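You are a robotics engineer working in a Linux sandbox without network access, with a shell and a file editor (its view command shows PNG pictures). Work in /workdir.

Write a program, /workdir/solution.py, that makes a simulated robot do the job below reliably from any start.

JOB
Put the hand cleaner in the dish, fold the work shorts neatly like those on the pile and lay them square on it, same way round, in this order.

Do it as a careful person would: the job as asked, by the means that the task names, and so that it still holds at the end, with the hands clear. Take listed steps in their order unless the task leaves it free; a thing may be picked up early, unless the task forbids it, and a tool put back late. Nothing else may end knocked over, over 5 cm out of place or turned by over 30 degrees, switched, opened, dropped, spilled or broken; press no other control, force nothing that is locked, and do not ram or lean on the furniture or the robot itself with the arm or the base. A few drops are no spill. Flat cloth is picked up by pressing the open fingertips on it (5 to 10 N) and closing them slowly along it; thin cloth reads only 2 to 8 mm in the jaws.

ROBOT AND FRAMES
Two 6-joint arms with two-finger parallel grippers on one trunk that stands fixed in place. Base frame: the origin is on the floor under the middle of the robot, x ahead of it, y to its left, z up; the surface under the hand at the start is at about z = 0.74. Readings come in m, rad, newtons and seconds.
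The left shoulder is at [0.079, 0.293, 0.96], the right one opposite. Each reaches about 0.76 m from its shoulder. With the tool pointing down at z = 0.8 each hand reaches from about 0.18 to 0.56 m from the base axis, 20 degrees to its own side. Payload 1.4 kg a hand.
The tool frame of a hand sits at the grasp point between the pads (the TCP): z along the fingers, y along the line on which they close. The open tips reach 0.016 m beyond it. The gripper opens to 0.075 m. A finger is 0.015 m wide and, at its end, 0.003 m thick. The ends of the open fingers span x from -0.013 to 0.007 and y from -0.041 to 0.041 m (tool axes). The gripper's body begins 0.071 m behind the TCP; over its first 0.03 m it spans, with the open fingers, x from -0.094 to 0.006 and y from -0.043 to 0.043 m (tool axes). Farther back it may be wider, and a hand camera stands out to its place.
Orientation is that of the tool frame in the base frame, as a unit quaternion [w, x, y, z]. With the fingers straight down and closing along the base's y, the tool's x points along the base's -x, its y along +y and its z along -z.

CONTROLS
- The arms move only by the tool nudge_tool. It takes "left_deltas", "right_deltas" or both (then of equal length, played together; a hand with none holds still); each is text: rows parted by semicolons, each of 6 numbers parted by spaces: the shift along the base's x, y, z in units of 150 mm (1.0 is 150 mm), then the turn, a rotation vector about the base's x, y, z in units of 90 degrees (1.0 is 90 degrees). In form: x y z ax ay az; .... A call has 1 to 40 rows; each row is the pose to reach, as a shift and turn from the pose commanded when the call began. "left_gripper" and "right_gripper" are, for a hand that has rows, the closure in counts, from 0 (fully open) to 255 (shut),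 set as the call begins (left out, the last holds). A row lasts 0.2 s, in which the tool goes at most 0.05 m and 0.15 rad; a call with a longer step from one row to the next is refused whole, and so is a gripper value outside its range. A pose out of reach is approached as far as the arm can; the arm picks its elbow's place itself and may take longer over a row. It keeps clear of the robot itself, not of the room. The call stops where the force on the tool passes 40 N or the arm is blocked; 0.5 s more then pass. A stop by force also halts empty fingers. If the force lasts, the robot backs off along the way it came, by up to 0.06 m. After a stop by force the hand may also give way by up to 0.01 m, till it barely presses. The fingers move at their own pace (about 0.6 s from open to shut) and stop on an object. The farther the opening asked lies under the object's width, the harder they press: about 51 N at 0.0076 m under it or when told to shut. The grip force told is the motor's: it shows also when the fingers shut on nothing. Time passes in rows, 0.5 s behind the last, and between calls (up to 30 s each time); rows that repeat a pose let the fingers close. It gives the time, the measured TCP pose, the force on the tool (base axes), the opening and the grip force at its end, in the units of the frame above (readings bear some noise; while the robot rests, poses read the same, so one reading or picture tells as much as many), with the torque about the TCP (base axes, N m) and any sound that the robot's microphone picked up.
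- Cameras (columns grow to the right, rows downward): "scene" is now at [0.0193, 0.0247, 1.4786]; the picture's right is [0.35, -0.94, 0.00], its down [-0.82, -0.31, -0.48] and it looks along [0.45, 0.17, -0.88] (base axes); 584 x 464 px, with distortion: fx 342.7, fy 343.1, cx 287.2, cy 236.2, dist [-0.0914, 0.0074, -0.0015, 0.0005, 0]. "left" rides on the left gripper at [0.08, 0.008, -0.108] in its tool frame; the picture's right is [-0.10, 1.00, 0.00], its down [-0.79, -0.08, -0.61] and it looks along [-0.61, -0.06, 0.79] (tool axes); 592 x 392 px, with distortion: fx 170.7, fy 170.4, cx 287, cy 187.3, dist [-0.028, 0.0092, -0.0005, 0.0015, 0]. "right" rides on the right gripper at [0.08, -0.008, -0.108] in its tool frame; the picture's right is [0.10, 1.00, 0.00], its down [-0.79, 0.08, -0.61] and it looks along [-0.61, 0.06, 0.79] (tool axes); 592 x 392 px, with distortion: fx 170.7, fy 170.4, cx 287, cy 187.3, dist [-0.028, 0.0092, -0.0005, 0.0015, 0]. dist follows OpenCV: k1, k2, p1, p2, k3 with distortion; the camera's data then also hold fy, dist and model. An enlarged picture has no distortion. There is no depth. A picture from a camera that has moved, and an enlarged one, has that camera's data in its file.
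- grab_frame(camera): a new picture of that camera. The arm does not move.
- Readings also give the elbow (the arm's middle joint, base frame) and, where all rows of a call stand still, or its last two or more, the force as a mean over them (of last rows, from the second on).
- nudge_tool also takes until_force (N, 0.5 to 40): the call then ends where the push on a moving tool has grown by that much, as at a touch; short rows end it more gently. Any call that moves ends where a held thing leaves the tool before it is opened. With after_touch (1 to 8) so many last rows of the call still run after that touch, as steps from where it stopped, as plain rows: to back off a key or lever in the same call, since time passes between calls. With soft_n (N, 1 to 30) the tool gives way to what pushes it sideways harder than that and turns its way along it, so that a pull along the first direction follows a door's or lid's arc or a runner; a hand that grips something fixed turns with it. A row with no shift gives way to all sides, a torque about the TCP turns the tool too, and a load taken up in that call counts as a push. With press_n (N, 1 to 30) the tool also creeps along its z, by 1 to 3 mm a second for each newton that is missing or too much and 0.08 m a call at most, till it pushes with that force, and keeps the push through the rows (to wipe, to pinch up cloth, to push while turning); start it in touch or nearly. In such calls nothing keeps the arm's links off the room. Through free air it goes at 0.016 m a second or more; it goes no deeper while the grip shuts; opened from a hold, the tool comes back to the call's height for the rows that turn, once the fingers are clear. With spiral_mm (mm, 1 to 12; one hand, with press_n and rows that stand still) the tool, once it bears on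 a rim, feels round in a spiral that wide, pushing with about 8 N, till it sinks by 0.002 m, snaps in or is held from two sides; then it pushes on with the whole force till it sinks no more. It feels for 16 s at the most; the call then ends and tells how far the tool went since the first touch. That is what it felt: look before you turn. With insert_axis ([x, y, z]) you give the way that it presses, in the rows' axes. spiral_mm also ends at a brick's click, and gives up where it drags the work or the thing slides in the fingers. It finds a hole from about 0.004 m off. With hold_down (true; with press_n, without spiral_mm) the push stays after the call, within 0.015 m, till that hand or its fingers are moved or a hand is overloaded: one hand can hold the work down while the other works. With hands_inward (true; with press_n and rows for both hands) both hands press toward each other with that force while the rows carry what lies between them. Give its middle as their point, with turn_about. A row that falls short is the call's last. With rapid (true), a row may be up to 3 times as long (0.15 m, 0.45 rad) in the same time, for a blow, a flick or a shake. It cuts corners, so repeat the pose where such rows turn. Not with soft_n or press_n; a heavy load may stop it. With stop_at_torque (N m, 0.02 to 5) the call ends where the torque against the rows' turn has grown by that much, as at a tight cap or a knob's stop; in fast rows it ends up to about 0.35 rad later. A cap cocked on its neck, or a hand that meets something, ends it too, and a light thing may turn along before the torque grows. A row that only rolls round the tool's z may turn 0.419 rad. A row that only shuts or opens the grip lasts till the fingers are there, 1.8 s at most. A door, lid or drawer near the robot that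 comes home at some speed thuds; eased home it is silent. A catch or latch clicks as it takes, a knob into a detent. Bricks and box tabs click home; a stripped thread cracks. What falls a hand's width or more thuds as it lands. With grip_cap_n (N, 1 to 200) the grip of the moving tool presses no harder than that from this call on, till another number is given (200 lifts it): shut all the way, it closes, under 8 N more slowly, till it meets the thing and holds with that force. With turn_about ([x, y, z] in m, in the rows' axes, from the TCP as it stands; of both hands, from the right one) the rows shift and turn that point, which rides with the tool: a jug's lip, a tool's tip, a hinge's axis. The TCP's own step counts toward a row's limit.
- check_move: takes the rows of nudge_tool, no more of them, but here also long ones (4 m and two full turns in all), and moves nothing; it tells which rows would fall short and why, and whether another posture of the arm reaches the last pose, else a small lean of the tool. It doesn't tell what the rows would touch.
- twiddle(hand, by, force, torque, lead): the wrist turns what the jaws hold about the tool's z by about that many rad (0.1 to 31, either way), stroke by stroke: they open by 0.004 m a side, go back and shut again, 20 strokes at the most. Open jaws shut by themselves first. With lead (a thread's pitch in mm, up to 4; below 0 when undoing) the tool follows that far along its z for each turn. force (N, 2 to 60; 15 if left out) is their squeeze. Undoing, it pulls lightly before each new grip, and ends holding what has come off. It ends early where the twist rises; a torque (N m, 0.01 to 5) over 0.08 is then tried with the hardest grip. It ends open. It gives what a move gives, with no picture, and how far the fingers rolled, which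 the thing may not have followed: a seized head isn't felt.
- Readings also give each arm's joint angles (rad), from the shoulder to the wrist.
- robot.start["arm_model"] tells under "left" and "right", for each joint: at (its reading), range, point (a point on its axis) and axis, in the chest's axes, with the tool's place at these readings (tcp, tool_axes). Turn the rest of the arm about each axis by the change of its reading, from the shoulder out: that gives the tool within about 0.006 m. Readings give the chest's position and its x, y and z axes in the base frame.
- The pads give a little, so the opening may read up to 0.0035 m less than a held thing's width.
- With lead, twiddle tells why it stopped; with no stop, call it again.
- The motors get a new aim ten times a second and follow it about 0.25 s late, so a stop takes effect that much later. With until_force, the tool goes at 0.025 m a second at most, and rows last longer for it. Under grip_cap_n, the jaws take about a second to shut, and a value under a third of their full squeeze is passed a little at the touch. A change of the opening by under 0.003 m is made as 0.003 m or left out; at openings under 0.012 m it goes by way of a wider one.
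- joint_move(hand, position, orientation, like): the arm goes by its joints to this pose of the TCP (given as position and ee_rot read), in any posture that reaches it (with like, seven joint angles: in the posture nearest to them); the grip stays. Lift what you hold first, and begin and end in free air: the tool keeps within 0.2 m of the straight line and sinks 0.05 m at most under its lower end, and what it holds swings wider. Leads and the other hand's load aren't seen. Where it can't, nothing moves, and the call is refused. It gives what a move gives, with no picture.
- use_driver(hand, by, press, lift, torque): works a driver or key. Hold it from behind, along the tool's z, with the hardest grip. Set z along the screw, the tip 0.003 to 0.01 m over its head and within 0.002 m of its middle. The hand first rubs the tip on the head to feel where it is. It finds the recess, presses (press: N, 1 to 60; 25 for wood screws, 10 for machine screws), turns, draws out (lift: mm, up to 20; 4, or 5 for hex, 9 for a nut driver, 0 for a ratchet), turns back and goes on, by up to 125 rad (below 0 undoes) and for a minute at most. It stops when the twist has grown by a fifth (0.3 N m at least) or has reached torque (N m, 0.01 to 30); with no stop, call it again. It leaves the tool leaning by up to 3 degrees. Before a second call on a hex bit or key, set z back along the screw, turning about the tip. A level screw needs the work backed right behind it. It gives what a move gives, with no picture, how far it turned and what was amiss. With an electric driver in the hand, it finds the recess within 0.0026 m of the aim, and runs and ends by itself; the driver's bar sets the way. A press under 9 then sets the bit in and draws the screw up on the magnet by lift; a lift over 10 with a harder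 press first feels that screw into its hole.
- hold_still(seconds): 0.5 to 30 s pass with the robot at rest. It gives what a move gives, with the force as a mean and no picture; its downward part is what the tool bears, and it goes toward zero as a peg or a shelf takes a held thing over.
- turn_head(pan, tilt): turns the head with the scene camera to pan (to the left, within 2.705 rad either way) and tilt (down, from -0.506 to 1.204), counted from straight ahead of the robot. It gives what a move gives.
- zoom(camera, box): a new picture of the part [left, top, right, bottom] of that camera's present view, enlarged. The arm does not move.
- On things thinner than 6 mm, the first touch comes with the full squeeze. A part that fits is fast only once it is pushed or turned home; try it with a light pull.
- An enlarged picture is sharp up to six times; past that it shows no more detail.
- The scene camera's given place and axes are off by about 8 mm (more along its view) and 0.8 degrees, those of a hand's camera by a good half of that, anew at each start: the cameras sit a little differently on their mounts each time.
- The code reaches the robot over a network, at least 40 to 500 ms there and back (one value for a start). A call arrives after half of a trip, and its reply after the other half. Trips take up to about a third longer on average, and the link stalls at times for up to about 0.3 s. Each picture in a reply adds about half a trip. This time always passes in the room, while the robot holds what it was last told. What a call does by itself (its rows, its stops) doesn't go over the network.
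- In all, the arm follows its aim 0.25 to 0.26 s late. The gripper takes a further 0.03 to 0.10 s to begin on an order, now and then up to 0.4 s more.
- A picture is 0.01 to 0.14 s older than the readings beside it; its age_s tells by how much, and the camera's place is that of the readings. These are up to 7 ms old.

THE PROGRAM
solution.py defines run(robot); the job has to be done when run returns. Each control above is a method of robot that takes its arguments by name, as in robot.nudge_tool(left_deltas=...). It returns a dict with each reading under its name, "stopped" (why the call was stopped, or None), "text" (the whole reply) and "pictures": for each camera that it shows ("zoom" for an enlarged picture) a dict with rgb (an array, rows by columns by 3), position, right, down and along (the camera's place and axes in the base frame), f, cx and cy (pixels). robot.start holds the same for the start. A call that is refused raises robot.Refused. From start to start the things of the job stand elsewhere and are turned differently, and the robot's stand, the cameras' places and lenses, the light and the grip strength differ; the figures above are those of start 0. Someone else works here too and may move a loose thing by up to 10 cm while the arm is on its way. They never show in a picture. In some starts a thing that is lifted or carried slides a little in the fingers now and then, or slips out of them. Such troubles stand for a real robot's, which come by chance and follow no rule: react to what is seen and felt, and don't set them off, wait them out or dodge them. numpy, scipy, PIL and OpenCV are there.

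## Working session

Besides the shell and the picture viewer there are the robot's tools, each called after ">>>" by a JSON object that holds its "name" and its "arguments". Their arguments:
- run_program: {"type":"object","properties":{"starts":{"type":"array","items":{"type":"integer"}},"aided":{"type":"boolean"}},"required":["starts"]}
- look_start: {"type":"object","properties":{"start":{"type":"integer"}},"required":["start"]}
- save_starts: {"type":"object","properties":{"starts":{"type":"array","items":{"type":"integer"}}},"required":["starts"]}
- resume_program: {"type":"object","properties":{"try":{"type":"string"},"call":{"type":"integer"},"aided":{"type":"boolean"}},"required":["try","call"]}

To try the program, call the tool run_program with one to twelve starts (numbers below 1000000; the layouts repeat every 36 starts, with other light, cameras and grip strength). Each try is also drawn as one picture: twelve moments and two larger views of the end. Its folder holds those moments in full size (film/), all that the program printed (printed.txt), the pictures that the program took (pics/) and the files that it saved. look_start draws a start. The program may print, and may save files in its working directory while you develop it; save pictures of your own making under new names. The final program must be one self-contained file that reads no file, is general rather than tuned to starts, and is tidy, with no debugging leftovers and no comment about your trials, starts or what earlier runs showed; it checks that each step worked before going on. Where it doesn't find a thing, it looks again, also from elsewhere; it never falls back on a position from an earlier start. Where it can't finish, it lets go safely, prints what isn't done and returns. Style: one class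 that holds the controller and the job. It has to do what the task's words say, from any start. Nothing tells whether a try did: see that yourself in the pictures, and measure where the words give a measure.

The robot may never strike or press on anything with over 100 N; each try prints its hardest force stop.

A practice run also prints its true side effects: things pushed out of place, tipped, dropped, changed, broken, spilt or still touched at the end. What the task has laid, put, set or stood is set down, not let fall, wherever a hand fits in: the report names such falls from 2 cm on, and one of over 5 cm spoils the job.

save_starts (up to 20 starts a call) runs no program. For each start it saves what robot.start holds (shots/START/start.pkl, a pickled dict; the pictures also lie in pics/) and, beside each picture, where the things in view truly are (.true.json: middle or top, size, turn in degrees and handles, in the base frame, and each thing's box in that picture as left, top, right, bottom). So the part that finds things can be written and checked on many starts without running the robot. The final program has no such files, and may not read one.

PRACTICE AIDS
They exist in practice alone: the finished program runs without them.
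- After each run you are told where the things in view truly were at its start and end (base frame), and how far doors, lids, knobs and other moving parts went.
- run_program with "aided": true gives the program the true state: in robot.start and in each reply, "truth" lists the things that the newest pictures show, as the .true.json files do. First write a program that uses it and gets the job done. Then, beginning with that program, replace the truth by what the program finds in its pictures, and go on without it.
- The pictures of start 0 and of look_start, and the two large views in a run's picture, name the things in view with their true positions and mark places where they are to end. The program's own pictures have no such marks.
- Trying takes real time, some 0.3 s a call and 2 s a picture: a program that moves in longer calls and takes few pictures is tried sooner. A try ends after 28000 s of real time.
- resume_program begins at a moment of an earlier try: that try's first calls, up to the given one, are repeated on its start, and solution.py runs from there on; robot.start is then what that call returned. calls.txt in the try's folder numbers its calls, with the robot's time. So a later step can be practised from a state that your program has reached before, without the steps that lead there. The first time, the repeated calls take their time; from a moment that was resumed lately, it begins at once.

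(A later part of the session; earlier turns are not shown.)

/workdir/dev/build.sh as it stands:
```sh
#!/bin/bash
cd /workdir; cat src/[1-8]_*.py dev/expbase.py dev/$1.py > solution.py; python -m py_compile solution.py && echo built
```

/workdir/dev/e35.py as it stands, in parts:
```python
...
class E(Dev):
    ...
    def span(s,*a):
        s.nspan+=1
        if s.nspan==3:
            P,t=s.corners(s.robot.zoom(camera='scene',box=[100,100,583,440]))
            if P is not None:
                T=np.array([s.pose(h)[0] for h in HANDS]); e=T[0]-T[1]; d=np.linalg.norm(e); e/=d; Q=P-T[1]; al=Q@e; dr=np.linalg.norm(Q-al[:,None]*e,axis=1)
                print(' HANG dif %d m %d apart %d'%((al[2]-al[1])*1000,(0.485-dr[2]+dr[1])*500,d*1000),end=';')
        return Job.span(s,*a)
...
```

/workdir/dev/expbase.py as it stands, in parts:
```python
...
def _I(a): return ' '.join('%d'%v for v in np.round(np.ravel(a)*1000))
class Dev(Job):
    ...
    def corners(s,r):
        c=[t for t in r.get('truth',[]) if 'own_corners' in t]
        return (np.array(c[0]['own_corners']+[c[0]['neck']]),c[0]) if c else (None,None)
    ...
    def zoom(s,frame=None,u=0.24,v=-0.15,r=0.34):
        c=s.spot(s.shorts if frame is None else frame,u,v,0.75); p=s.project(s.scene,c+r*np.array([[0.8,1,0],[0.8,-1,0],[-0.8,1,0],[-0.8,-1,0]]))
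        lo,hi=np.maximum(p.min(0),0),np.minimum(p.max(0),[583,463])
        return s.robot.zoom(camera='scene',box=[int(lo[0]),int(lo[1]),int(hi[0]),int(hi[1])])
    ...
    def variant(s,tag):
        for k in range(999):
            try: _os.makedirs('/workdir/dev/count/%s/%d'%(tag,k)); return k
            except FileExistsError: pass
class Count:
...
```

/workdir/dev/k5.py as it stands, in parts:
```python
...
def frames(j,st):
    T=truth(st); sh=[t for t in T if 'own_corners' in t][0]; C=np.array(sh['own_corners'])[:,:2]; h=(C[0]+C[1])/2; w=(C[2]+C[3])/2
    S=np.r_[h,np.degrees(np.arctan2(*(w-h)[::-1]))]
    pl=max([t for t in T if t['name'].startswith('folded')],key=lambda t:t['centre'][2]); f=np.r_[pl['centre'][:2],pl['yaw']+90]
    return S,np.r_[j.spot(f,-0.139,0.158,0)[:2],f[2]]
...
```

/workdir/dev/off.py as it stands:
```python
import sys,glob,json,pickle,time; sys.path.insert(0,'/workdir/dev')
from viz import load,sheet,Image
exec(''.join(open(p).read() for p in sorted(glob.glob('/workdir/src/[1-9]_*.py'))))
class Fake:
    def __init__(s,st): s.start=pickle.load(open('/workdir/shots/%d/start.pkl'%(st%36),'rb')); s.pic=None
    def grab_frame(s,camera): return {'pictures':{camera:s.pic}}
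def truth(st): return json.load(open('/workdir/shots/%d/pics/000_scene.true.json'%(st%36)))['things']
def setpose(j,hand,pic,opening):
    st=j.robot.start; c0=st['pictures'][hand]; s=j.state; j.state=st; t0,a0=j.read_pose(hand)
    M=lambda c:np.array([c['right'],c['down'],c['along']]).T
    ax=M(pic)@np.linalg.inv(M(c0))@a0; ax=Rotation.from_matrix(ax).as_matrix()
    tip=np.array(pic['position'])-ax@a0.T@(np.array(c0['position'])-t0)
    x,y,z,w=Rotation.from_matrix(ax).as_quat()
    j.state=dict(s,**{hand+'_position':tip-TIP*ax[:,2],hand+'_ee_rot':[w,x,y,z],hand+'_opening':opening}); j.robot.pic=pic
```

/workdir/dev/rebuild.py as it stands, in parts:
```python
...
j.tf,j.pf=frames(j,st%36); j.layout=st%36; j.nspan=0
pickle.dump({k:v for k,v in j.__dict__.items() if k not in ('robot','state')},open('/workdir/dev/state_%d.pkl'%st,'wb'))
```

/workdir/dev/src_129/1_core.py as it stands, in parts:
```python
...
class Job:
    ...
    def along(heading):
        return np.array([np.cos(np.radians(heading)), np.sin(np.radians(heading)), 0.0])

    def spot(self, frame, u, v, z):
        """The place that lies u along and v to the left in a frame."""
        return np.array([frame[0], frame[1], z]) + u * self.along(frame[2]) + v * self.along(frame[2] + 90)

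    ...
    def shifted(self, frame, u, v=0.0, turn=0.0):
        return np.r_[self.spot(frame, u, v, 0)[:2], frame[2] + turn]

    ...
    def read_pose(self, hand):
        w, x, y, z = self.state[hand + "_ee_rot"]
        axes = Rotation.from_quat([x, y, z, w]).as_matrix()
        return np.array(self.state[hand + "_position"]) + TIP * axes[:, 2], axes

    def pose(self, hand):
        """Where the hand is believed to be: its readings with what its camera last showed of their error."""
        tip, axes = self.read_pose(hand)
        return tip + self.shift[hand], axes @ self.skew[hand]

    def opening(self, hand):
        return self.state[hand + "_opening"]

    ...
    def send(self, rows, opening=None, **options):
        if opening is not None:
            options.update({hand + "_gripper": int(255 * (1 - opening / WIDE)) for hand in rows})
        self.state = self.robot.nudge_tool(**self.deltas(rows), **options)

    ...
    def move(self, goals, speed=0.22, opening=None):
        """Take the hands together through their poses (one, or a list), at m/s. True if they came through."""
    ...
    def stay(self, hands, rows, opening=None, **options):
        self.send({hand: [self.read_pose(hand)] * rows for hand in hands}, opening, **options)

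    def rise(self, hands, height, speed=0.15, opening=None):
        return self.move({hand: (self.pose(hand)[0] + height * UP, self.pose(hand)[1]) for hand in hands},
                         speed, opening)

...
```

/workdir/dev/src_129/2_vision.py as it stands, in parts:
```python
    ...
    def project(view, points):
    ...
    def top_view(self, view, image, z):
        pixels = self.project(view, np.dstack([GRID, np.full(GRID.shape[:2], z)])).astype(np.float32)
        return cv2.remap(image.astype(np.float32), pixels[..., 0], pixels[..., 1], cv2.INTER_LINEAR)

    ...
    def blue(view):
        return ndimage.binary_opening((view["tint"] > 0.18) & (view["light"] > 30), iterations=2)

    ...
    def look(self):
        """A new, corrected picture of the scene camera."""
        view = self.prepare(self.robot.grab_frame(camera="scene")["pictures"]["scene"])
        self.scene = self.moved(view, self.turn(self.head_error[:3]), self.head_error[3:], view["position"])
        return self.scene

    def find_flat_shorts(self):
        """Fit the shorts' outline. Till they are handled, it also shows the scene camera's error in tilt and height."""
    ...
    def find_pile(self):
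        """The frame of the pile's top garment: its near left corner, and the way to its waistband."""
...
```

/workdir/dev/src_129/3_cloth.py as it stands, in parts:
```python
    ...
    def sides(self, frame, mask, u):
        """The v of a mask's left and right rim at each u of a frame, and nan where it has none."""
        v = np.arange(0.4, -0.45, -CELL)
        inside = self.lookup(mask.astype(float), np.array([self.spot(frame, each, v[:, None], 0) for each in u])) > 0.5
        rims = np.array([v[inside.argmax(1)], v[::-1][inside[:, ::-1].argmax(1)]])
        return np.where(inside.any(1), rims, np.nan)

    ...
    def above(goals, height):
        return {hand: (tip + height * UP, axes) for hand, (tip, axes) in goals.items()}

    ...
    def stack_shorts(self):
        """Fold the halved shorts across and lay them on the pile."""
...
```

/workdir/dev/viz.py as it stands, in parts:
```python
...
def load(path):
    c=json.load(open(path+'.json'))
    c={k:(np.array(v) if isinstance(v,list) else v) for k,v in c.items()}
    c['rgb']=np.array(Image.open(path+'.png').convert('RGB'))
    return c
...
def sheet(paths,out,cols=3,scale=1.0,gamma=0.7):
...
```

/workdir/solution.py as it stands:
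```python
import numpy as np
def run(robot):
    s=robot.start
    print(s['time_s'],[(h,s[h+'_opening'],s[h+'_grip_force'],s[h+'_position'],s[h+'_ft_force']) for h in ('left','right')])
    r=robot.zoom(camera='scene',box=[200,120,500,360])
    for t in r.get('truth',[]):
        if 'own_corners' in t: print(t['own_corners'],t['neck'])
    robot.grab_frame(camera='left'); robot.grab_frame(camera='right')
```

```bash
cd /workdir/dev; cat > e36.py <<'EOF'
VARIANTS=[dict(),dict(slack=0.02),dict(late=1),dict(shake=1)]
TAG='e36a'
class E(Dev):
    def save(s,n): pass
    def take_fold(s): return True
    def hang(s,tag):
        P,t=s.corners(s.robot.zoom(camera='scene',box=[100,100,583,440]))
        if P is not None:
            T=np.array([s.pose(h)[0] for h in HANDS]); d=np.linalg.norm(T[0]-T[1])
            print(' %s dw'%tag,_I(P[3]-P[2]),'dh',_I(P[0]-P[1]),'apart %d'%(d*1000),end=';')
    def span(s,*a):
        g=Job.span(s,*a)
        if s.V.get('slack'):
            w=g['left'][0]-g['right'][0]; d=np.linalg.norm(w); whole=s.grips['left'][1]-s.grips['right'][1]
            g['right']=(g['left'][0]-w/d*(whole-s.V['slack']),g['right'][1])
        return g
    def drape(self, target, pitch):
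        start = self.shifted(self.shorts, np.mean([grip[0] for grip in self.grips.values()]))
        over = self.shifted(target, 0.18)
        way = [(start, 0.88, 10, 0), (start, 1.05, 45, 0), ((start + over) / 2, 1.05, 52, 0.5), (over, 1.05, 60, 1)]
        if self.V.get('late'): way[:2]=[(start,0.88,0,0),(start,1.02,15,0)]
        way += [(self.shifted(target, u), z, lean, 1) for u, z, lean in (
            (0.3, 1.05, 70), (0.3, 1.05, 70), (0.295, 1.0, 70), (0.265, 0.955, 65), (0.2, 0.915, 50), (0.14, 0.87, 35),
            (0.095, 0.825, 15))]
        for k,(frame, z, lean, share) in enumerate(way):
            pitches = 8 + share * (pitch - 8), share * np.interp(z, [0.8, 0.95], [10, 0])
            self.move(self.span(frame, z, lean, pitches), 0.15 if z > 1.04 else 0.1)
            if k in (0,1,3,10): self.hang(str(k))
            if k==1 and self.V.get('shake'):
                rows={h:[(self.read_pose(h)[0]+dz*UP,self.read_pose(h)[1]) for dz in (0.045,0,0.045,0,0)] for h in HANDS}
                self.send(rows); self.hang('s')
        return False
    def result(s): pass
def run(robot):
    st=1016 if robot.start['time_s']<112 else 1023
    s=E(Count(robot),load='/workdir/dev/state_%d.pkl'%st); s.V=VARIANTS[s.variant(TAG+str(st))%len(VARIANTS)]; print(s.V,end='')
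    s.stack_shorts()
EOF
./build.sh e36
```

```text
built
```

>>> {"name": "resume_program", "arguments": {"try": "129_start1016", "call": 69, "aided": true}}

```text
start 1016: the program ran to its end; ended at 125 s after 15 calls; force stops 0; side effects: work shorts is still touched; picture: runs/139_start1016/film.png
truly, at the start (base frame, m): hand cleaner middle [0.371, -0.239, 0.798], turned -90.0 degrees; dish top [0.637, -0.09, 0.744], turned -113.0 degrees; blue work shorts middle [0.468, 0.24, 0.743], its own corners (two of the hem, then the upper outer ends) [[0.214, 0.544, 0.746], [0.247, -0.089, 0.746], [0.72, 0.054, 0.747], [0.699, 0.447, 0.751]], the middle of its top edge [0.71, 0.252, 0.742], 100% lying open; folded blue shorts middle [0.375, -0.283, 0.764], turned -89.0 degrees; folded blue shorts middle [0.355, -0.286, 0.748], turned -92.0 degrees; dish middle [0.637, -0.09, 0.75], turned -113.0 degrees
truly, at the end (base frame, m): hand cleaner middle [0.64, -0.087, 0.77], turned -63.0 degrees; dish top [0.637, -0.09, 0.744], turned -113.0 degrees; blue work shorts middle [0.425, -0.26, 0.788], its own corners (two of the hem, then the upper outer ends) [[0.465, -0.419, 0.741], [0.495, -0.427, 0.744], [0.56, -0.312, 0.743], [0.541, -0.336, 0.77]], the middle of its top edge [0.564, -0.142, 0.762], 26% lying open; folded blue shorts middle [0.375, -0.283, 0.764], turned -89.0 degrees; folded blue shorts middle [0.355, -0.286, 0.748], turned -92.0 degrees; dish middle [0.637, -0.09, 0.75], turned -113.0 degrees
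{} 0 dw -17 -8 12 dh 4 6 15 apart 217; 1 dw 44 -26 47 dh -50 -4 14 apart 221; 3 dw 18 -30 48 dh -40 -3 11 apart 224; 10 dw -19 -24 27 dh -31 8 -4 apart 216;
```

>>> {"name": "resume_program", "arguments": {"try": "129_start1016", "call": 69, "aided": true}}

```text
start 1016: the program ran to its end; ended at 125 s after 15 calls; force stops 0; side effects: work shorts is still touched; picture: runs/140_start1016/film.png
truly, at the start (base frame, m): hand cleaner middle [0.371, -0.239, 0.798], turned -90.0 degrees; dish top [0.637, -0.09, 0.744], turned -113.0 degrees; blue work shorts middle [0.468, 0.24, 0.743], its own corners (two of the hem, then the upper outer ends) [[0.214, 0.544, 0.746], [0.247, -0.089, 0.746], [0.72, 0.054, 0.747], [0.699, 0.447, 0.751]], the middle of its top edge [0.71, 0.252, 0.742], 100% lying open; folded blue shorts middle [0.375, -0.283, 0.764], turned -89.0 degrees; folded blue shorts middle [0.355, -0.286, 0.748], turned -92.0 degrees; dish middle [0.637, -0.09, 0.75], turned -113.0 degrees
truly, at the end (base frame, m): hand cleaner middle [0.64, -0.087, 0.77], turned -63.0 degrees; dish top [0.637, -0.09, 0.744], turned -113.0 degrees; blue work shorts middle [0.429, -0.249, 0.787], its own corners (two of the hem, then the upper outer ends) [[0.464, -0.406, 0.741], [0.491, -0.414, 0.745], [0.566, -0.301, 0.744], [0.545, -0.327, 0.769]], the middle of its top edge [0.567, -0.132, 0.762], 26% lying open; folded blue shorts middle [0.375, -0.283, 0.764], turned -89.0 degrees; folded blue shorts middle [0.355, -0.286, 0.748], turned -92.0 degrees; dish middle [0.637, -0.09, 0.75], turned -113.0 degrees
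{'slack': 0.02} 0 dw -17 -6 11 dh 4 6 15 apart 212; 1 dw 30 -25 44 dh -51 -6 14 apart 198; 3 dw 11 -28 43 dh -39 -14 11 apart 196; 10 dw -21 -26 25 dh -27 7 -3 apart 195;
```

>>> {"name": "resume_program", "arguments": {"try": "129_start1016", "call": 69, "aided": true}}

```text
start 1016: the program ran to its end; ended at 124 s after 15 calls; force stops 0; side effects: work shorts is still touched; picture: runs/141_start1016/film.png
truly, at the start (base frame, m): hand cleaner middle [0.371, -0.239, 0.798], turned -90.0 degrees; dish top [0.637, -0.09, 0.744], turned -113.0 degrees; blue work shorts middle [0.468, 0.24, 0.743], its own corners (two of the hem, then the upper outer ends) [[0.214, 0.544, 0.746], [0.247, -0.089, 0.746], [0.72, 0.054, 0.747], [0.699, 0.447, 0.751]], the middle of its top edge [0.71, 0.252, 0.742], 100% lying open; folded blue shorts middle [0.375, -0.283, 0.764], turned -89.0 degrees; folded blue shorts middle [0.355, -0.286, 0.748], turned -92.0 degrees; dish middle [0.637, -0.09, 0.75], turned -113.0 degrees
truly, at the end (base frame, m): hand cleaner middle [0.64, -0.087, 0.77], turned -63.0 degrees; dish top [0.637, -0.09, 0.744], turned -113.0 degrees; blue work shorts middle [0.429, -0.26, 0.789], its own corners (two of the hem, then the upper outer ends) [[0.468, -0.419, 0.741], [0.501, -0.426, 0.742], [0.568, -0.309, 0.743], [0.545, -0.336, 0.769]], the middle of its top edge [0.565, -0.14, 0.76], 27% lying open; folded blue shorts middle [0.375, -0.283, 0.764], turned -89.0 degrees; folded blue shorts middle [0.355, -0.286, 0.748], turned -92.0 degrees; dish middle [0.637, -0.09, 0.75], turned -113.0 degrees
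{'late': 1} 0 dw -17 -8 11 dh 4 6 15 apart 220; 1 dw 28 -24 42 dh -38 0 20 apart 219; 3 dw 17 -30 47 dh -38 -4 10 apart 224; 10 dw -23 -27 26 dh -33 7 -1 apart 216;
```

>>> {"name": "resume_program", "arguments": {"try": "129_start1016", "call": 69, "aided": true}}

```text
start 1016: the program ran to its end; ended at 126 s after 17 calls; force stops 0; side effects: work shorts is still touched; picture: runs/142_start1016/film.png
truly, at the start (base frame, m): hand cleaner middle [0.371, -0.239, 0.798], turned -90.0 degrees; dish top [0.637, -0.09, 0.744], turned -113.0 degrees; blue work shorts middle [0.468, 0.24, 0.743], its own corners (two of the hem, then the upper outer ends) [[0.214, 0.544, 0.746], [0.247, -0.089, 0.746], [0.72, 0.054, 0.747], [0.699, 0.447, 0.751]], the middle of its top edge [0.71, 0.252, 0.742], 100% lying open; folded blue shorts middle [0.375, -0.283, 0.764], turned -89.0 degrees; folded blue shorts middle [0.355, -0.286, 0.748], turned -92.0 degrees; dish middle [0.637, -0.09, 0.75], turned -113.0 degrees
truly, at the end (base frame, m): hand cleaner middle [0.64, -0.087, 0.77], turned -63.0 degrees; dish top [0.637, -0.09, 0.744], turned -113.0 degrees; blue work shorts middle [0.424, -0.26, 0.788], its own corners (two of the hem, then the upper outer ends) [[0.456, -0.413, 0.741], [0.49, -0.427, 0.742], [0.559, -0.311, 0.743], [0.541, -0.335, 0.771]], the middle of its top edge [0.563, -0.14, 0.762], 26% lying open; folded blue shorts middle [0.375, -0.283, 0.764], turned -89.0 degrees; folded blue shorts middle [0.355, -0.286, 0.748], turned -92.0 degrees; dish middle [0.637, -0.09, 0.75], turned -113.0 degrees
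{'shake': 1} 0 dw -17 -8 12 dh 4 6 15 apart 217; 1 dw 34 -27 50 dh -52 -2 14 apart 222; s dw 35 -25 45 dh -46 -1 16 apart 223; 3 dw 18 -30 48 dh -39 -2 10 apart 225; 10 dw -18 -24 28 dh -34 14 -1 apart 217;
```

```bash
cd /workdir/dev; cat > e37.py <<'EOF'
class E(Dev):
    def save(s,n): pass
    def shot(s):
        s.robot.zoom(camera='right',box=[215,105,355,215]); print(' op %.1f %.1f'%(s.opening('left')*1000,s.opening('right')*1000),'z',_I([s.pose(h)[0][2] for h in HANDS]),end=';')
def run(robot):
    st=1016 if robot.start['time_s']<112 else 1023
    s=E(Count(robot),load='/workdir/dev/state_%d.pkl'%st)
    press = dict(press_n=15, insert_axis=[0, 0, -1])
    s.shot()
    for op in (0.055,0.04,0.028,0.016,0.0):
        s.stay(HANDS,3,op,grip_cap_n=7,**press); s.shot()
    s.stay(HANDS,2,0.0,grip_cap_n=200,**press); s.shot()
    s.rise(HANDS,0.03,0.1); s.rise(HANDS,0.03,0.1); s.shot()
    s.rise(HANDS,0.07,0.1); s.shot()
EOF
./build.sh e37
```

```text
built
```

>>> {"name": "resume_program", "arguments": {"try": "129_start1016", "call": 64}}

```text
start 1016: the program ran to its end; ended at 111 s after 18 calls; force stops 0; side effects: work shorts is still touched; picture: runs/143_start1016/film.png
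truly, at the start (base frame, m): hand cleaner middle [0.371, -0.239, 0.798], turned -90.0 degrees; dish top [0.637, -0.09, 0.744], turned -113.0 degrees; blue work shorts middle [0.468, 0.24, 0.743], its own corners (two of the hem, then the upper outer ends) [[0.214, 0.544, 0.746], [0.247, -0.089, 0.746], [0.72, 0.054, 0.747], [0.699, 0.447, 0.751]], the middle of its top edge [0.71, 0.252, 0.742], 100% lying open; folded blue shorts middle [0.375, -0.283, 0.764], turned -89.0 degrees; folded blue shorts middle [0.355, -0.286, 0.748], turned -92.0 degrees; dish middle [0.637, -0.09, 0.75], turned -113.0 degrees
truly, at the end (base frame, m): hand cleaner middle [0.64, -0.087, 0.77], turned -63.0 degrees; dish top [0.637, -0.09, 0.744], turned -113.0 degrees; blue work shorts middle [0.463, 0.109, 0.769], its own corners (two of the hem, then the upper outer ends) [[0.299, -0.067, 0.758], [0.3, -0.079, 0.742], [0.668, 0.075, 0.744], [0.654, 0.071, 0.758]], the middle of its top edge [0.641, 0.261, 0.759], 39% lying open; dish middle [0.637, -0.09, 0.75], turned -113.0 degrees; folded blue shorts middle [0.375, -0.283, 0.764], turned -89.0 degrees; folded blue shorts middle [0.355, -0.286, 0.748], turned -92.0 degrees
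 op 74.7 75.0 z 749 749; op 55.0 55.3 z 747 748; !4 stopped in row 1 (left hand): the held thing left the tool; the commanded pose is now the measured one; op 38.2 37.7 z 751 753; op 27.5 27.0 z 747 750; op 22.0 16.5 z 747 750; op 22.0 16.5 z 747 750; op 7.5 7.0 z 748 750; op 6.5 6.7 z 769 756; op 6.5 6.7 z 836 818;
```

```bash
cd /workdir/dev; cat > zz.py <<'EOF'
import sys,glob,os
from viz import *
ds=sorted(glob.glob('/workdir/runs/*'),key=os.path.getmtime)[-int(sys.argv[1]):]; print([d[14:] for d in ds])
w=int(sys.argv[3]) if len(sys.argv)>3 else 480
ims=[]
for d in ds:
    for f in sorted(glob.glob(d+'/pics/*zoom.png')):
        im=Image.open(f).convert('RGB'); im=np.array(im.resize((w,w*im.size[1]//im.size[0]))).astype(float)
        ims.append((255*(im/im.max())**0.75).astype(np.uint8))
sheet(ims,'/workdir/pics/a.png',int(sys.argv[2]),1.0)
EOF
python zz.py 1 3
```

```text
['143_start1016']
```

View /workdir/pics/a.png

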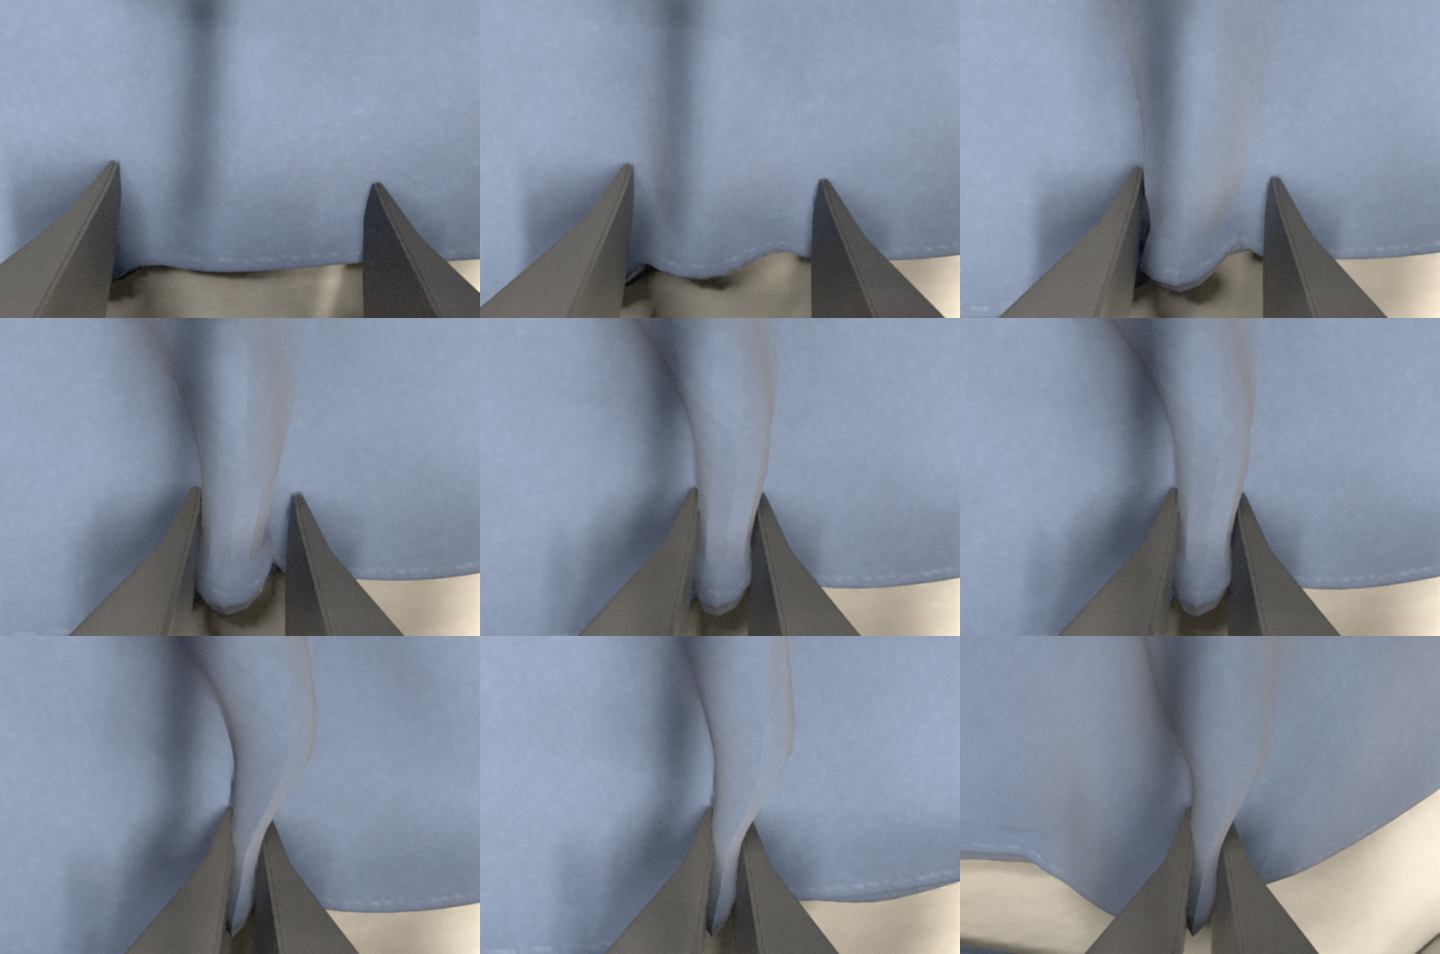

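```bash
cd /workdir/dev; cat > e38.py <<'EOF'
class E(Dev):
    def save(s,n): pass
    def shot(s):
        s.robot.zoom(camera='right',box=[215,115,355,225])
        p=s.project(s.scene,s.pose('right')[0]); s.robot.zoom(camera='scene',box=[int(p[0]-45),int(p[1]-40),int(p[0]+45),int(p[1]+31)])
        print(' op %.1f %.1f'%(s.opening('left')*1000,s.opening('right')*1000),'z',_I([s.pose(h)[0][2] for h in HANDS]),end=';')
def run(robot):
    st=1016 if robot.start['time_s']<112 else 1023
    s=E(Count(robot),load='/workdir/dev/state_%d.pkl'%st)
    s.shot()
    start = s.shifted(s.shorts, 0.21)
    s.move(s.span(start,0.88,10,(8,0)),0.1); s.shot()
    s.move(s.span(start,1.05,45,(8,0)),0.15); s.shot()
EOF
./build.sh e38
```

```text
built
```

>>> {"name": "resume_program", "arguments": {"try": "129_start1016", "call": 69}}

```text
start 1016: the program ran to its end; ended at 111 s after 8 calls; force stops 0; side effects: work shorts is still touched; picture: runs/144_start1016/film.png
truly, at the start (base frame, m): hand cleaner middle [0.371, -0.239, 0.798], turned -90.0 degrees; dish top [0.637, -0.09, 0.744], turned -113.0 degrees; blue work shorts middle [0.468, 0.24, 0.743], its own corners (two of the hem, then the upper outer ends) [[0.214, 0.544, 0.746], [0.247, -0.089, 0.746], [0.72, 0.054, 0.747], [0.699, 0.447, 0.751]], the middle of its top edge [0.71, 0.252, 0.742], 100% lying open; folded blue shorts middle [0.375, -0.283, 0.764], turned -89.0 degrees; folded blue shorts middle [0.355, -0.286, 0.748], turned -92.0 degrees; dish middle [0.637, -0.09, 0.75], turned -113.0 degrees
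truly, at the end (base frame, m): hand cleaner middle [0.64, -0.087, 0.77], turned -63.0 degrees; dish top [0.637, -0.09, 0.744], turned -113.0 degrees; blue work shorts middle [0.452, 0.093, 0.933], its own corners (two of the hem, then the upper outer ends) [[0.422, -0.077, 0.856], [0.47, -0.075, 0.837], [0.447, 0.042, 0.782], [0.492, 0.016, 0.828]], the middle of its top edge [0.488, 0.204, 0.8], 10% lying open; dish middle [0.637, -0.09, 0.75], turned -113.0 degrees; folded blue shorts middle [0.375, -0.283, 0.764], turned -89.0 degrees; folded blue shorts middle [0.355, -0.286, 0.748], turned -92.0 degrees
 op 6.5 7.0 z 767 753; op 6.5 7.0 z 875 867; op 6.3 7.0 z 1049 1046;
```

>>> {"name": "resume_program", "arguments": {"try": "129_start1023", "call": 66}}

```text
start 1023: the program ran to its end; ended at 128 s after 8 calls; force stops 0; side effects: work shorts is still touched; picture: runs/145_start1023/film.png
truly, at the start (base frame, m): hand cleaner middle [0.321, -0.339, 0.798], turned -92.0 degrees; dish top [0.6, -0.253, 0.744], turned -65.0 degrees; blue work shorts middle [0.418, 0.19, 0.743], its own corners (two of the hem, then the upper outer ends) [[0.164, 0.494, 0.746], [0.197, -0.139, 0.746], [0.67, 0.004, 0.747], [0.649, 0.397, 0.751]], the middle of its top edge [0.66, 0.202, 0.742], 100% lying open; folded blue shorts middle [0.323, -0.383, 0.764], turned -91.0 degrees; folded blue shorts middle [0.303, -0.383, 0.748], turned -94.0 degrees
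truly, at the end (base frame, m): blue work shorts middle [0.387, 0.05, 0.952], its own corners (two of the hem, then the upper outer ends) [[0.318, -0.105, 0.89], [0.409, -0.118, 0.853], [0.402, 0.016, 0.798], [0.431, -0.012, 0.831]], the middle of its top edge [0.419, 0.177, 0.821], 10% lying open; dish middle [0.6, -0.253, 0.75], turned -65.0 degrees; folded blue shorts middle [0.323, -0.383, 0.764], turned -91.0 degrees; folded blue shorts middle [0.303, -0.383, 0.748], turned -94.0 degrees
 op 8.0 7.7 z 768 761; op 8.0 7.7 z 879 876; op 7.5 7.5 z 1044 1049;
```

```bash
cd /workdir/dev; python zz.py 2 4 440
```

```text
['144_start1016', '145_start1023']
```

View /workdir/pics/a.png

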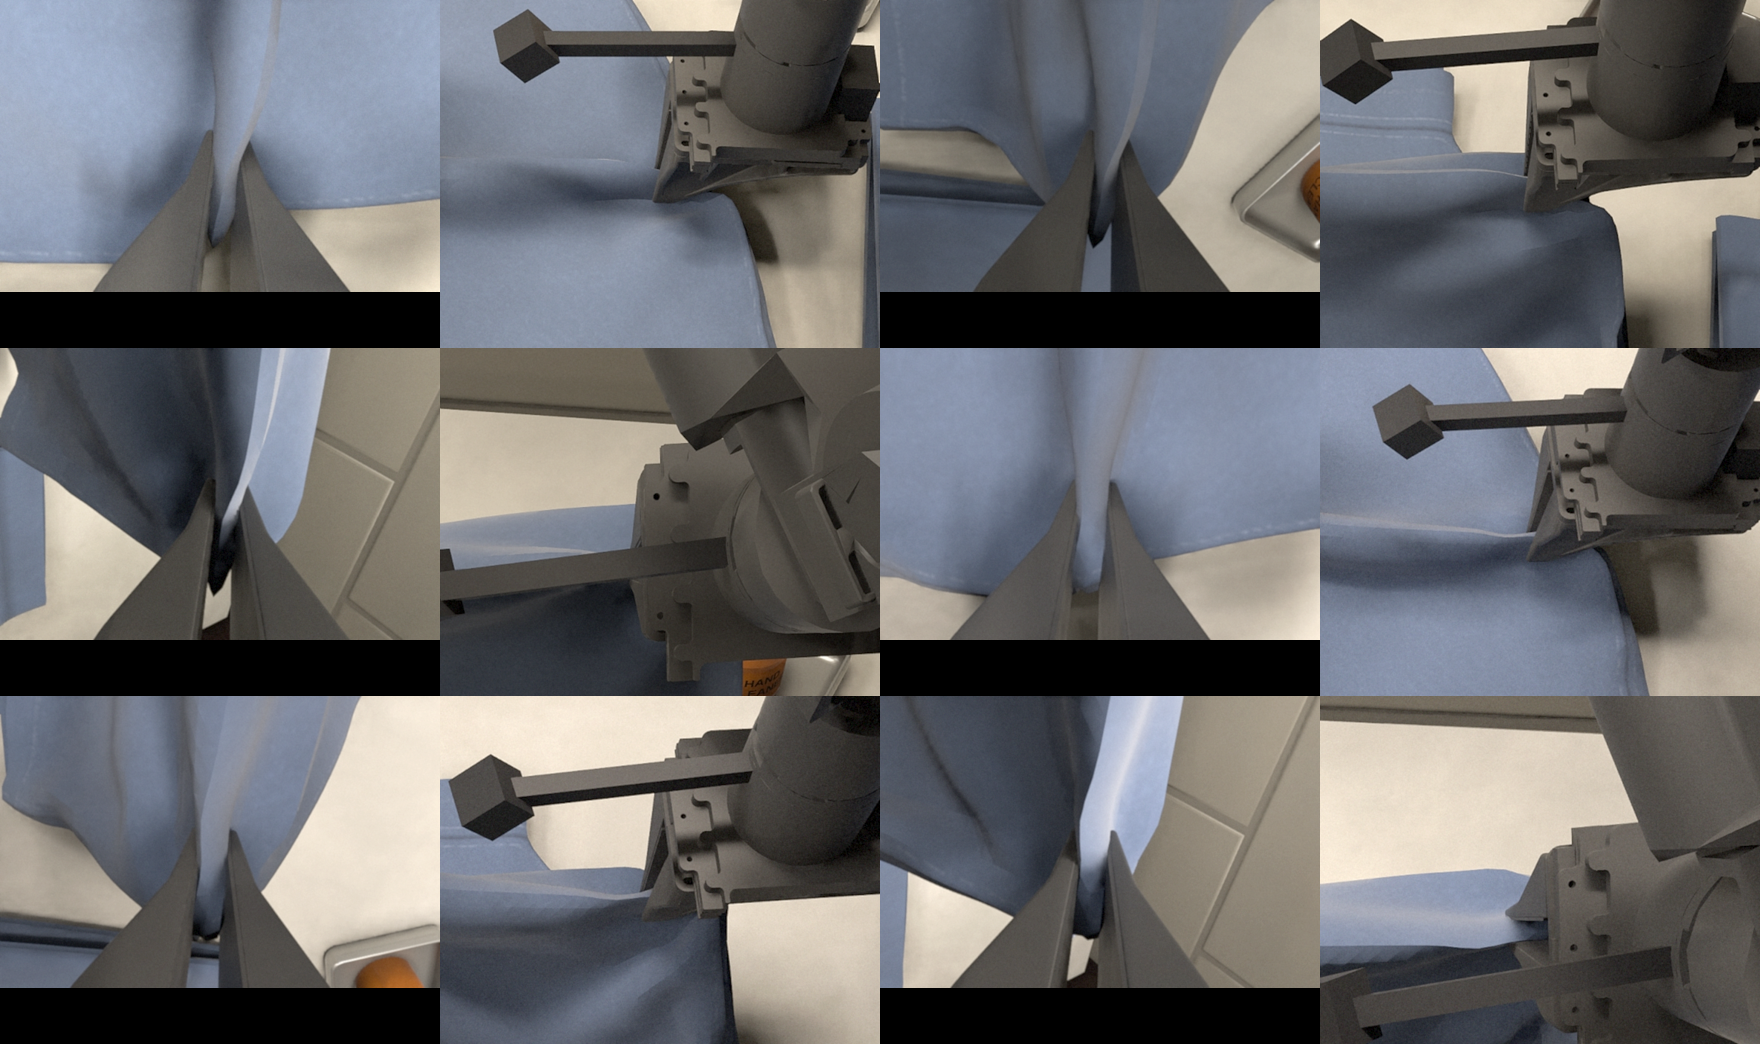

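```bash
cd /workdir/dev; cat > e39.py <<'EOF'
VARIANTS=[dict(),dict(dv=0.016),dict(lv=-0.016),dict(du=-0.012)]
TAG='e39a'
class E(Dev):
    def save(s,n): pass
    def approach(s,g): s.move(s.above(g,0.06))
    def cloth_has_moved(s): return False
    def take_fold(s): return Job.take_fold(s)
    def fold_grips(s):
        g=Job.fold_grips(s); a,b=s.along(s.shorts[2]),s.along(s.shorts[2]+90); V=s.V
        return {h:(g[h][0]+a*V.get('du',0)+b*V.get(k,0),g[h][1]) for h,k in zip(HANDS,('lv','dv'))}
    def hang(s,tag):
        P,t=s.corners(s.robot.zoom(camera='scene',box=[100,100,583,440]))
        if P is not None:
            T=np.array([s.pose(h)[0] for h in HANDS]); d=np.linalg.norm(T[0]-T[1])
            print(' %s dw'%tag,_I(P[3]-P[2]),'dh',_I(P[0]-P[1]),'drops',_I(T[:,2].mean()-P[:,2]),'apart %d'%(d*1000),end=';')
    def drape(self, target, pitch):
        start = self.shifted(self.shorts, np.mean([grip[0] for grip in self.grips.values()]))
        for k,(frame, z, lean, share) in enumerate([(start, 0.88, 10, 0), (start, 1.05, 45, 0),(start, 1.05, 45, 0)]):
            self.move(self.span(frame, z, lean, (8,0)), 0.15 if z > 1.04 else 0.1)
            if k!=1: self.hang(str(k))
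        return False
    def result(s): pass
def run(robot):
    st=1016 if robot.start['time_s']<95 else 1023
    s=E(Count(robot),load='/workdir/dev/state_%d.pkl'%st); s.V=VARIANTS[s.variant(TAG+str(st))%len(VARIANTS)]; print(s.V,end='')
    s.stack_shorts()
EOF
./build.sh e39
```

```text
built
```

>>> {"name": "resume_program", "arguments": {"try": "129_start1016", "call": 59, "aided": true}}

```text
start 1016: the program ran to its end; ended at 113 s after 17 calls; force stops 0; side effects: work shorts is still touched; picture: runs/146_start1016/film.png
truly, at the start (base frame, m): hand cleaner middle [0.371, -0.239, 0.798], turned -90.0 degrees; dish top [0.637, -0.09, 0.744], turned -113.0 degrees; blue work shorts middle [0.468, 0.24, 0.743], its own corners (two of the hem, then the upper outer ends) [[0.214, 0.544, 0.746], [0.247, -0.089, 0.746], [0.72, 0.054, 0.747], [0.699, 0.447, 0.751]], the middle of its top edge [0.71, 0.252, 0.742], 100% lying open; folded blue shorts middle [0.375, -0.283, 0.764], turned -89.0 degrees; folded blue shorts middle [0.355, -0.286, 0.748], turned -92.0 degrees; dish middle [0.637, -0.09, 0.75], turned -113.0 degrees
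truly, at the end (base frame, m): hand cleaner middle [0.64, -0.087, 0.77], turned -63.0 degrees; dish top [0.637, -0.09, 0.744], turned -113.0 degrees; blue work shorts middle [0.46, 0.094, 0.932], its own corners (two of the hem, then the upper outer ends) [[0.438, -0.076, 0.852], [0.488, -0.075, 0.838], [0.47, 0.042, 0.786], [0.507, 0.038, 0.812]], the middle of its top edge [0.494, 0.222, 0.803], 10% lying open; dish middle [0.637, -0.09, 0.75], turned -113.0 degrees; folded blue shorts middle [0.375, -0.283, 0.764], turned -89.0 degrees; folded blue shorts middle [0.355, -0.286, 0.748], turned -92.0 degrees
{} pinch 8.0 6.5; 0 dw -9 1 15 dh 4 4 14 drops 116 130 128 113 118 apart 217; 2 dw 39 -4 26 dh -50 -2 13 drops 196 209 261 235 245 apart 222;
```

>>> {"name": "resume_program", "arguments": {"try": "129_start1016", "call": 59, "aided": true}}

```text
start 1016: the program ran to its end; ended at 110 s after 14 calls; force stops 0; side effects: work shorts is still touched; picture: runs/147_start1016/film.png
truly, at the start (base frame, m): hand cleaner middle [0.371, -0.239, 0.798], turned -90.0 degrees; dish top [0.637, -0.09, 0.744], turned -113.0 degrees; blue work shorts middle [0.468, 0.24, 0.743], its own corners (two of the hem, then the upper outer ends) [[0.214, 0.544, 0.746], [0.247, -0.089, 0.746], [0.72, 0.054, 0.747], [0.699, 0.447, 0.751]], the middle of its top edge [0.71, 0.252, 0.742], 100% lying open; folded blue shorts middle [0.375, -0.283, 0.764], turned -89.0 degrees; folded blue shorts middle [0.355, -0.286, 0.748], turned -92.0 degrees; dish middle [0.637, -0.09, 0.75], turned -113.0 degrees
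truly, at the end (base frame, m): hand cleaner middle [0.64, -0.087, 0.77], turned -63.0 degrees; dish top [0.637, -0.09, 0.744], turned -113.0 degrees; blue work shorts middle [0.458, 0.098, 0.932], its own corners (two of the hem, then the upper outer ends) [[0.429, -0.07, 0.855], [0.473, -0.072, 0.839], [0.461, 0.04, 0.785], [0.502, 0.039, 0.812]], the middle of its top edge [0.495, 0.22, 0.802], 10% lying open; dish middle [0.637, -0.09, 0.75], turned -113.0 degrees; folded blue shorts middle [0.375, -0.283, 0.764], turned -89.0 degrees; folded blue shorts middle [0.355, -0.286, 0.748], turned -92.0 degrees
{'dv': 0.016} pinch 7.0 7.0; 0 dw -7 6 15 dh 0 6 16 drops 113 129 126 111 117 apart 202; 2 dw 41 -2 28 dh -45 3 16 drops 193 209 263 235 245 apart 206;
```

>>> {"name": "resume_program", "arguments": {"try": "129_start1016", "call": 59, "aided": true}}

```text
start 1016: the program ran to its end; ended at 112 s after 17 calls; force stops 0; side effects: work shorts is still touched; picture: runs/148_start1016/film.png
truly, at the start (base frame, m): hand cleaner middle [0.371, -0.239, 0.798], turned -90.0 degrees; dish top [0.637, -0.09, 0.744], turned -113.0 degrees; blue work shorts middle [0.468, 0.24, 0.743], its own corners (two of the hem, then the upper outer ends) [[0.214, 0.544, 0.746], [0.247, -0.089, 0.746], [0.72, 0.054, 0.747], [0.699, 0.447, 0.751]], the middle of its top edge [0.71, 0.252, 0.742], 100% lying open; folded blue shorts middle [0.375, -0.283, 0.764], turned -89.0 degrees; folded blue shorts middle [0.355, -0.286, 0.748], turned -92.0 degrees; dish middle [0.637, -0.09, 0.75], turned -113.0 degrees
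truly, at the end (base frame, m): hand cleaner middle [0.64, -0.087, 0.77], turned -63.0 degrees; dish top [0.637, -0.09, 0.744], turned -113.0 degrees; blue work shorts middle [0.462, 0.093, 0.932], its own corners (two of the hem, then the upper outer ends) [[0.435, -0.071, 0.849], [0.482, -0.077, 0.838], [0.471, 0.04, 0.784], [0.505, 0.028, 0.82]], the middle of its top edge [0.507, 0.214, 0.804], 10% lying open; dish middle [0.637, -0.09, 0.75], turned -113.0 degrees; folded blue shorts middle [0.375, -0.283, 0.764], turned -89.0 degrees; folded blue shorts middle [0.355, -0.286, 0.748], turned -92.0 degrees
{'lv': -0.016} pinch 6.5 6.7; 0 dw -13 0 15 dh 1 10 14 drops 116 130 128 113 117 apart 202; 2 dw 33 -11 37 dh -47 4 10 drops 199 209 264 227 242 apart 206;
```

>>> {"name": "resume_program", "arguments": {"try": "129_start1016", "call": 59, "aided": true}}

```text
start 1016: the program ran to its end; ended at 111 s after 16 calls; force stops 0; side effects: work shorts is still touched; picture: runs/149_start1016/film.png
truly, at the start (base frame, m): hand cleaner middle [0.371, -0.239, 0.798], turned -90.0 degrees; dish top [0.637, -0.09, 0.744], turned -113.0 degrees; blue work shorts middle [0.468, 0.24, 0.743], its own corners (two of the hem, then the upper outer ends) [[0.214, 0.544, 0.746], [0.247, -0.089, 0.746], [0.72, 0.054, 0.747], [0.699, 0.447, 0.751]], the middle of its top edge [0.71, 0.252, 0.742], 100% lying open; folded blue shorts middle [0.375, -0.283, 0.764], turned -89.0 degrees; folded blue shorts middle [0.355, -0.286, 0.748], turned -92.0 degrees; dish middle [0.637, -0.09, 0.75], turned -113.0 degrees
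truly, at the end (base frame, m): hand cleaner middle [0.64, -0.087, 0.77], turned -63.0 degrees; blue work shorts middle [0.445, 0.092, 0.934], its own corners (two of the hem, then the upper outer ends) [[0.403, -0.076, 0.869], [0.459, -0.077, 0.851], [0.45, 0.038, 0.779], [0.488, 0.025, 0.812]], the middle of its top edge [0.482, 0.211, 0.793], 10% lying open; dish middle [0.637, -0.09, 0.75], turned -113.0 degrees; folded blue shorts middle [0.375, -0.283, 0.764], turned -89.0 degrees; folded blue shorts middle [0.355, -0.286, 0.748], turned -92.0 degrees
{'du': -0.012} pinch 8.0 8.0; 0 dw -7 4 14 dh -4 6 15 drops 115 130 127 113 115 apart 217; 2 dw 38 -13 34 dh -60 2 18 drops 179 197 269 235 253 apart 224;
```

```bash
cd /workdir/dev; cat > w2.py <<'EOF'
# outline measures of the finished pile from the last scene picture of whole tries
import sys,glob,os,re; sys.path.insert(0,'/workdir/dev')
from off import *
from k5 import frames
for r in sys.argv[1].split(','):
  for d in sorted(glob.glob('/workdir/runs/%s_*'%r)):
    st=int(re.search(r'start(\d+)',d).group(1)); j=Job(Fake(st)); S,P=frames(j,st%36)
    ps=sorted(glob.glob(d+'/pics/*_scene.png'))
    j.robot.pic=load(ps[1][:-4]); j.look()
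    if not j.find_flat_shorts(): continue
    j.find_pile(); j.robot.pic=load(ps[-1][:-4]); c=j.look()
    top,hem=(j.top_view(c,j.blue(c),PILE_TOP+z)>0.5 for z in (0.02,0.004))
    left=j.sides(j.pile,top,[0.255])[0,0]; right=np.nanmin(j.sides(j.pile,hem,np.arange(0.12,0.26,0.004))[1])
    rims=j.sides(j.pile,top,np.arange(0.28,0.20,-0.01))[1]
    t=open(d+'/printed.txt').read(); m=re.search(r'dif (\d+)',t); sk=re.search(r'FOLD_SKEW = ([\d.]+)|skew = (.*)',open(d+'/solution.py').read())
    y=j.spot(S,0.21,0,0); f=lambda a:' '.join('%4.0f'%(1000*x) for x in np.ravel(a))
    print(r,'%4d'%st,'x y',f(y[:2]),'yaw %3.0f'%S[2],'l r w',f([left,right,left-right]),'dif',m and m.group(1),'rims',f(rims))
  print(sk and sk.group(0))
EOF
python w2.py 116,121,122,129
```

```text
116   68 x y  390  288 yaw   3 l r w    6 -308  314 dif 114 rims  nan -178 -182 -186 -186 -192 -288 -292 -296
116   69 x y  430  292 yaw   4 l r w    2 -316  318 dif 115 rims  nan -174 -186 -192 -190 -192 -194 -214 -298
116   70 x y  416  304 yaw   9 l r w   -0 -322  322 dif 121 rims  nan -180 -186 -188 -188 -190 -196 -204 -290
116   71 x y  490  237 yaw   3 l r w    2 -318  320 dif 125 rims  nan -182 -186 -188 -186 -190 -198 -236 -304
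116   72 x y  472  339 yaw   4 l r w    6 -320  326 dif 129 rims   -4 -188 -194 -192 -192 -192 -200 -206 -234
116   73 x y  440  288 yaw   3 l r w  400 -302  702 dif None rims  160  154  148 -182 -182 -182 -182 -186 -192
116   74 x y  440  238 yaw   3 l r w   -0 -316  316 dif 128 rims  nan -174 -198 -202 -202 -200 -204 -268 -298
116   75 x y  440  238 yaw   3 l r w    4 -322  326 dif 134 rims  nan -186 -188 -188 -190 -192 -194 -204 -310
116   76 x y  488  352 yaw   3 l r w   -0 -326  326 dif 129 rims -178 -186 -190 -188 -190 -192 -200 -306 -316
116   77 x y  433  247 yaw   8 l r w    2 -322  324 dif 129 rims  nan  nan -180 -182 -182 -182 -186 -194 -202
116   78 x y  440  238 yaw   3 l r w   10 -324  334 dif 139 rims  nan -180 -182 -182 -182 -186 -194 -308 -314
116   79 x y  390  188 yaw   3 l r w   12 -324  336 dif 146 rims  nan -168 -172 -176 -180 -180 -182 -190 -198
FOLD_SKEW = 0.0055
121 1000 x y  440  138 yaw   3 l r w   -0 -318  318 dif None rims  -30 -180 -194 -196 -198 -198 -200 -240 -288
121 1001 x y  390  188 yaw   3 l r w    6 -318  324 dif None rims  nan -184 -186 -186 -186 -186 -192 -198 -302
121 1002 x y  390  238 yaw   3 l r w   -2 -312  310 dif None rims  nan  -32 -188 -196 -196 -196 -234 -290 -296
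121 1003 x y  393  340 yaw   5 l r w    4 -312  316 dif None rims  nan -178 -184 -186 -186 -186 -192 -198 -278
121 1004 x y  390  288 yaw   3 l r w    2 -318  320 dif None rims  nan  nan -180 -184 -182 -184 -192 -280 -296
121 1005 x y  430  292 yaw   4 l r w    6 -324  330 dif None rims  nan -186 -190 -190 -190 -194 -222 -292 -294
121 1006 x y  416  304 yaw   9 l r w    4 -324  328 dif None rims -178 -186 -188 -188 -188 -194 -202 -208 -312
121 1007 x y  490  237 yaw   3 l r w   -2 -316  314 dif None rims  nan -174 -178 -196 -198 -196 -198 -202 -210
121 1008 x y  472  339 yaw   4 l r w   10 -324  334 dif None rims  nan -178 -184 -182 -182 -186 -194 -200 -228
121 1009 x y  440  288 yaw   3 l r w   -2 -316  314 dif None rims  -34  -60 -196 -198 -198 -198 -200 -220 -260
121 1010 x y  440  238 yaw   3 l r w   -2 -304  302 dif None rims  nan  -42 -198 -202 -202 -202 -286 -292 -292
121 1011 x y  440  238 yaw   3 l r w   -2 -314  312 dif None rims  nan -182 -204 -206 -206 -208 -300 -302 -300
skew = {hand: np.eye(3) for hand in HANDS}         # true tool axes in those read
122 1003 x y  393  340 yaw   5 l r w    4 -318  322 dif 130 rims  -24 -188 -190 -190 -190 -192 -200 -208 -218
122 1005 x y  430  292 yaw   4 l r w   -0 -324  324 dif 133 rims  nan -182 -186 -188 -188 -188 -196 -222 -308
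122 1008 x y  472  339 yaw   4 l r w   -2 -322  320 dif 130 rims  nan  -40 -188 -190 -190 -190 -194 -200 -234
122 1010 x y  440  238 yaw   3 l r w   -2 -318  316 dif 105 rims  nan  nan  -42 -198 -208 -208 -208 -208 -210
122   80 x y  440  238 yaw   3 l r w    4 -318  322 dif 121 rims  nan  -32 -180 -182 -182 -184 -188 -196 -264
122   81 x y  440  288 yaw   3 l r w    8 -324  332 dif 139 rims  nan -182 -188 -188 -190 -192 -196 -204 -306
122   82 x y  486  338 yaw   4 l r w   16 -328  344 dif 140 rims  nan -174 -178 -180 -180 -186 -194 -206 -248
122   83 x y  490  237 yaw   3 l r w    2 -326  328 dif 127 rims -176 -182 -188 -186 -188 -190 -198 -204 -286
122   84 x y  467  337 yaw   3 l r w    2 -312  314 dif 107 rims  nan -180 -188 -190 -192 -194 -298 -300 -300
122   85 x y  400  340 yaw   5 l r w   -0 -318  318 dif 112 rims  nan -192 -194 -192 -190 -194 -200 -236 -292
122   86 x y  440  238 yaw   3 l r w    2 -304  306 dif 109 rims  nan  -30 -186 -186 -202 -204 -202 -202 -204
122   87 x y  390  188 yaw   3 l r w    4 -318  322 dif 116 rims  nan  nan  nan -194 -194 -194 -196 -198 -222
skew = {hand: np.eye(3) for hand in HANDS}         # true tool axes in those read
129 1012 x y  488  352 yaw   3 l r w    2 -312  314 dif None rims  nan -182 -184 -186 -186 -192 -202 -300 -302
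129 1013 x y  433  247 yaw   8 l r w    8 -326  334 dif None rims -174 -178 -182 -180 -182 -190 -198 -204 -242
129 1014 x y  440  238 yaw   3 l r w    6 -324  330 dif None rims  -12 -190 -194 -192 -194 -194 -200 -210 -310
129 1015 x y  390  188 yaw   3 l r w    8 -322  330 dif None rims  nan -180 -182 -182 -182 -184 -190 -238 -288
129 1016 x y  440  238 yaw   3 l r w   -4 -312  308 dif None rims  -32 -172 -178 -180 -210 -214 -212 -214 -300
129 1017 x y  440  288 yaw   3 l r w   10 -326  336 dif None rims  nan -178 -182 -184 -186 -188 -194 -216 -314
129 1018 x y  486  338 yaw   4 l r w    8 -326  334 dif None rims -168 -178 -182 -184 -184 -192 -200 -260 -308
129 1019 x y  490  237 yaw   3 l r w   14 -326  340 dif None rims  nan -170 -172 -180 -182 -190 -218 -314 -314
129 1020 x y  467  337 yaw   3 l r w    8 -322  330 dif None rims  nan -176 -182 -182 -184 -186 -196 -208 -296
129 1021 x y  400  340 yaw   5 l r w   -0 -322  322 dif None rims  nan -190 -194 -194 -194 -194 -200 -278 -310
129 1022 x y  440  238 yaw   3 l r w    4 -320  324 dif None rims  nan -176 -178 -180 -180 -186 -192 -230 -308
129 1023 x y  390  188 yaw   3 l r w    4 -304  308 dif None rims  nan -158 -164 -174 -208 -210 -210 -212 -272
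FOLD_SKEW = 0.0047
```

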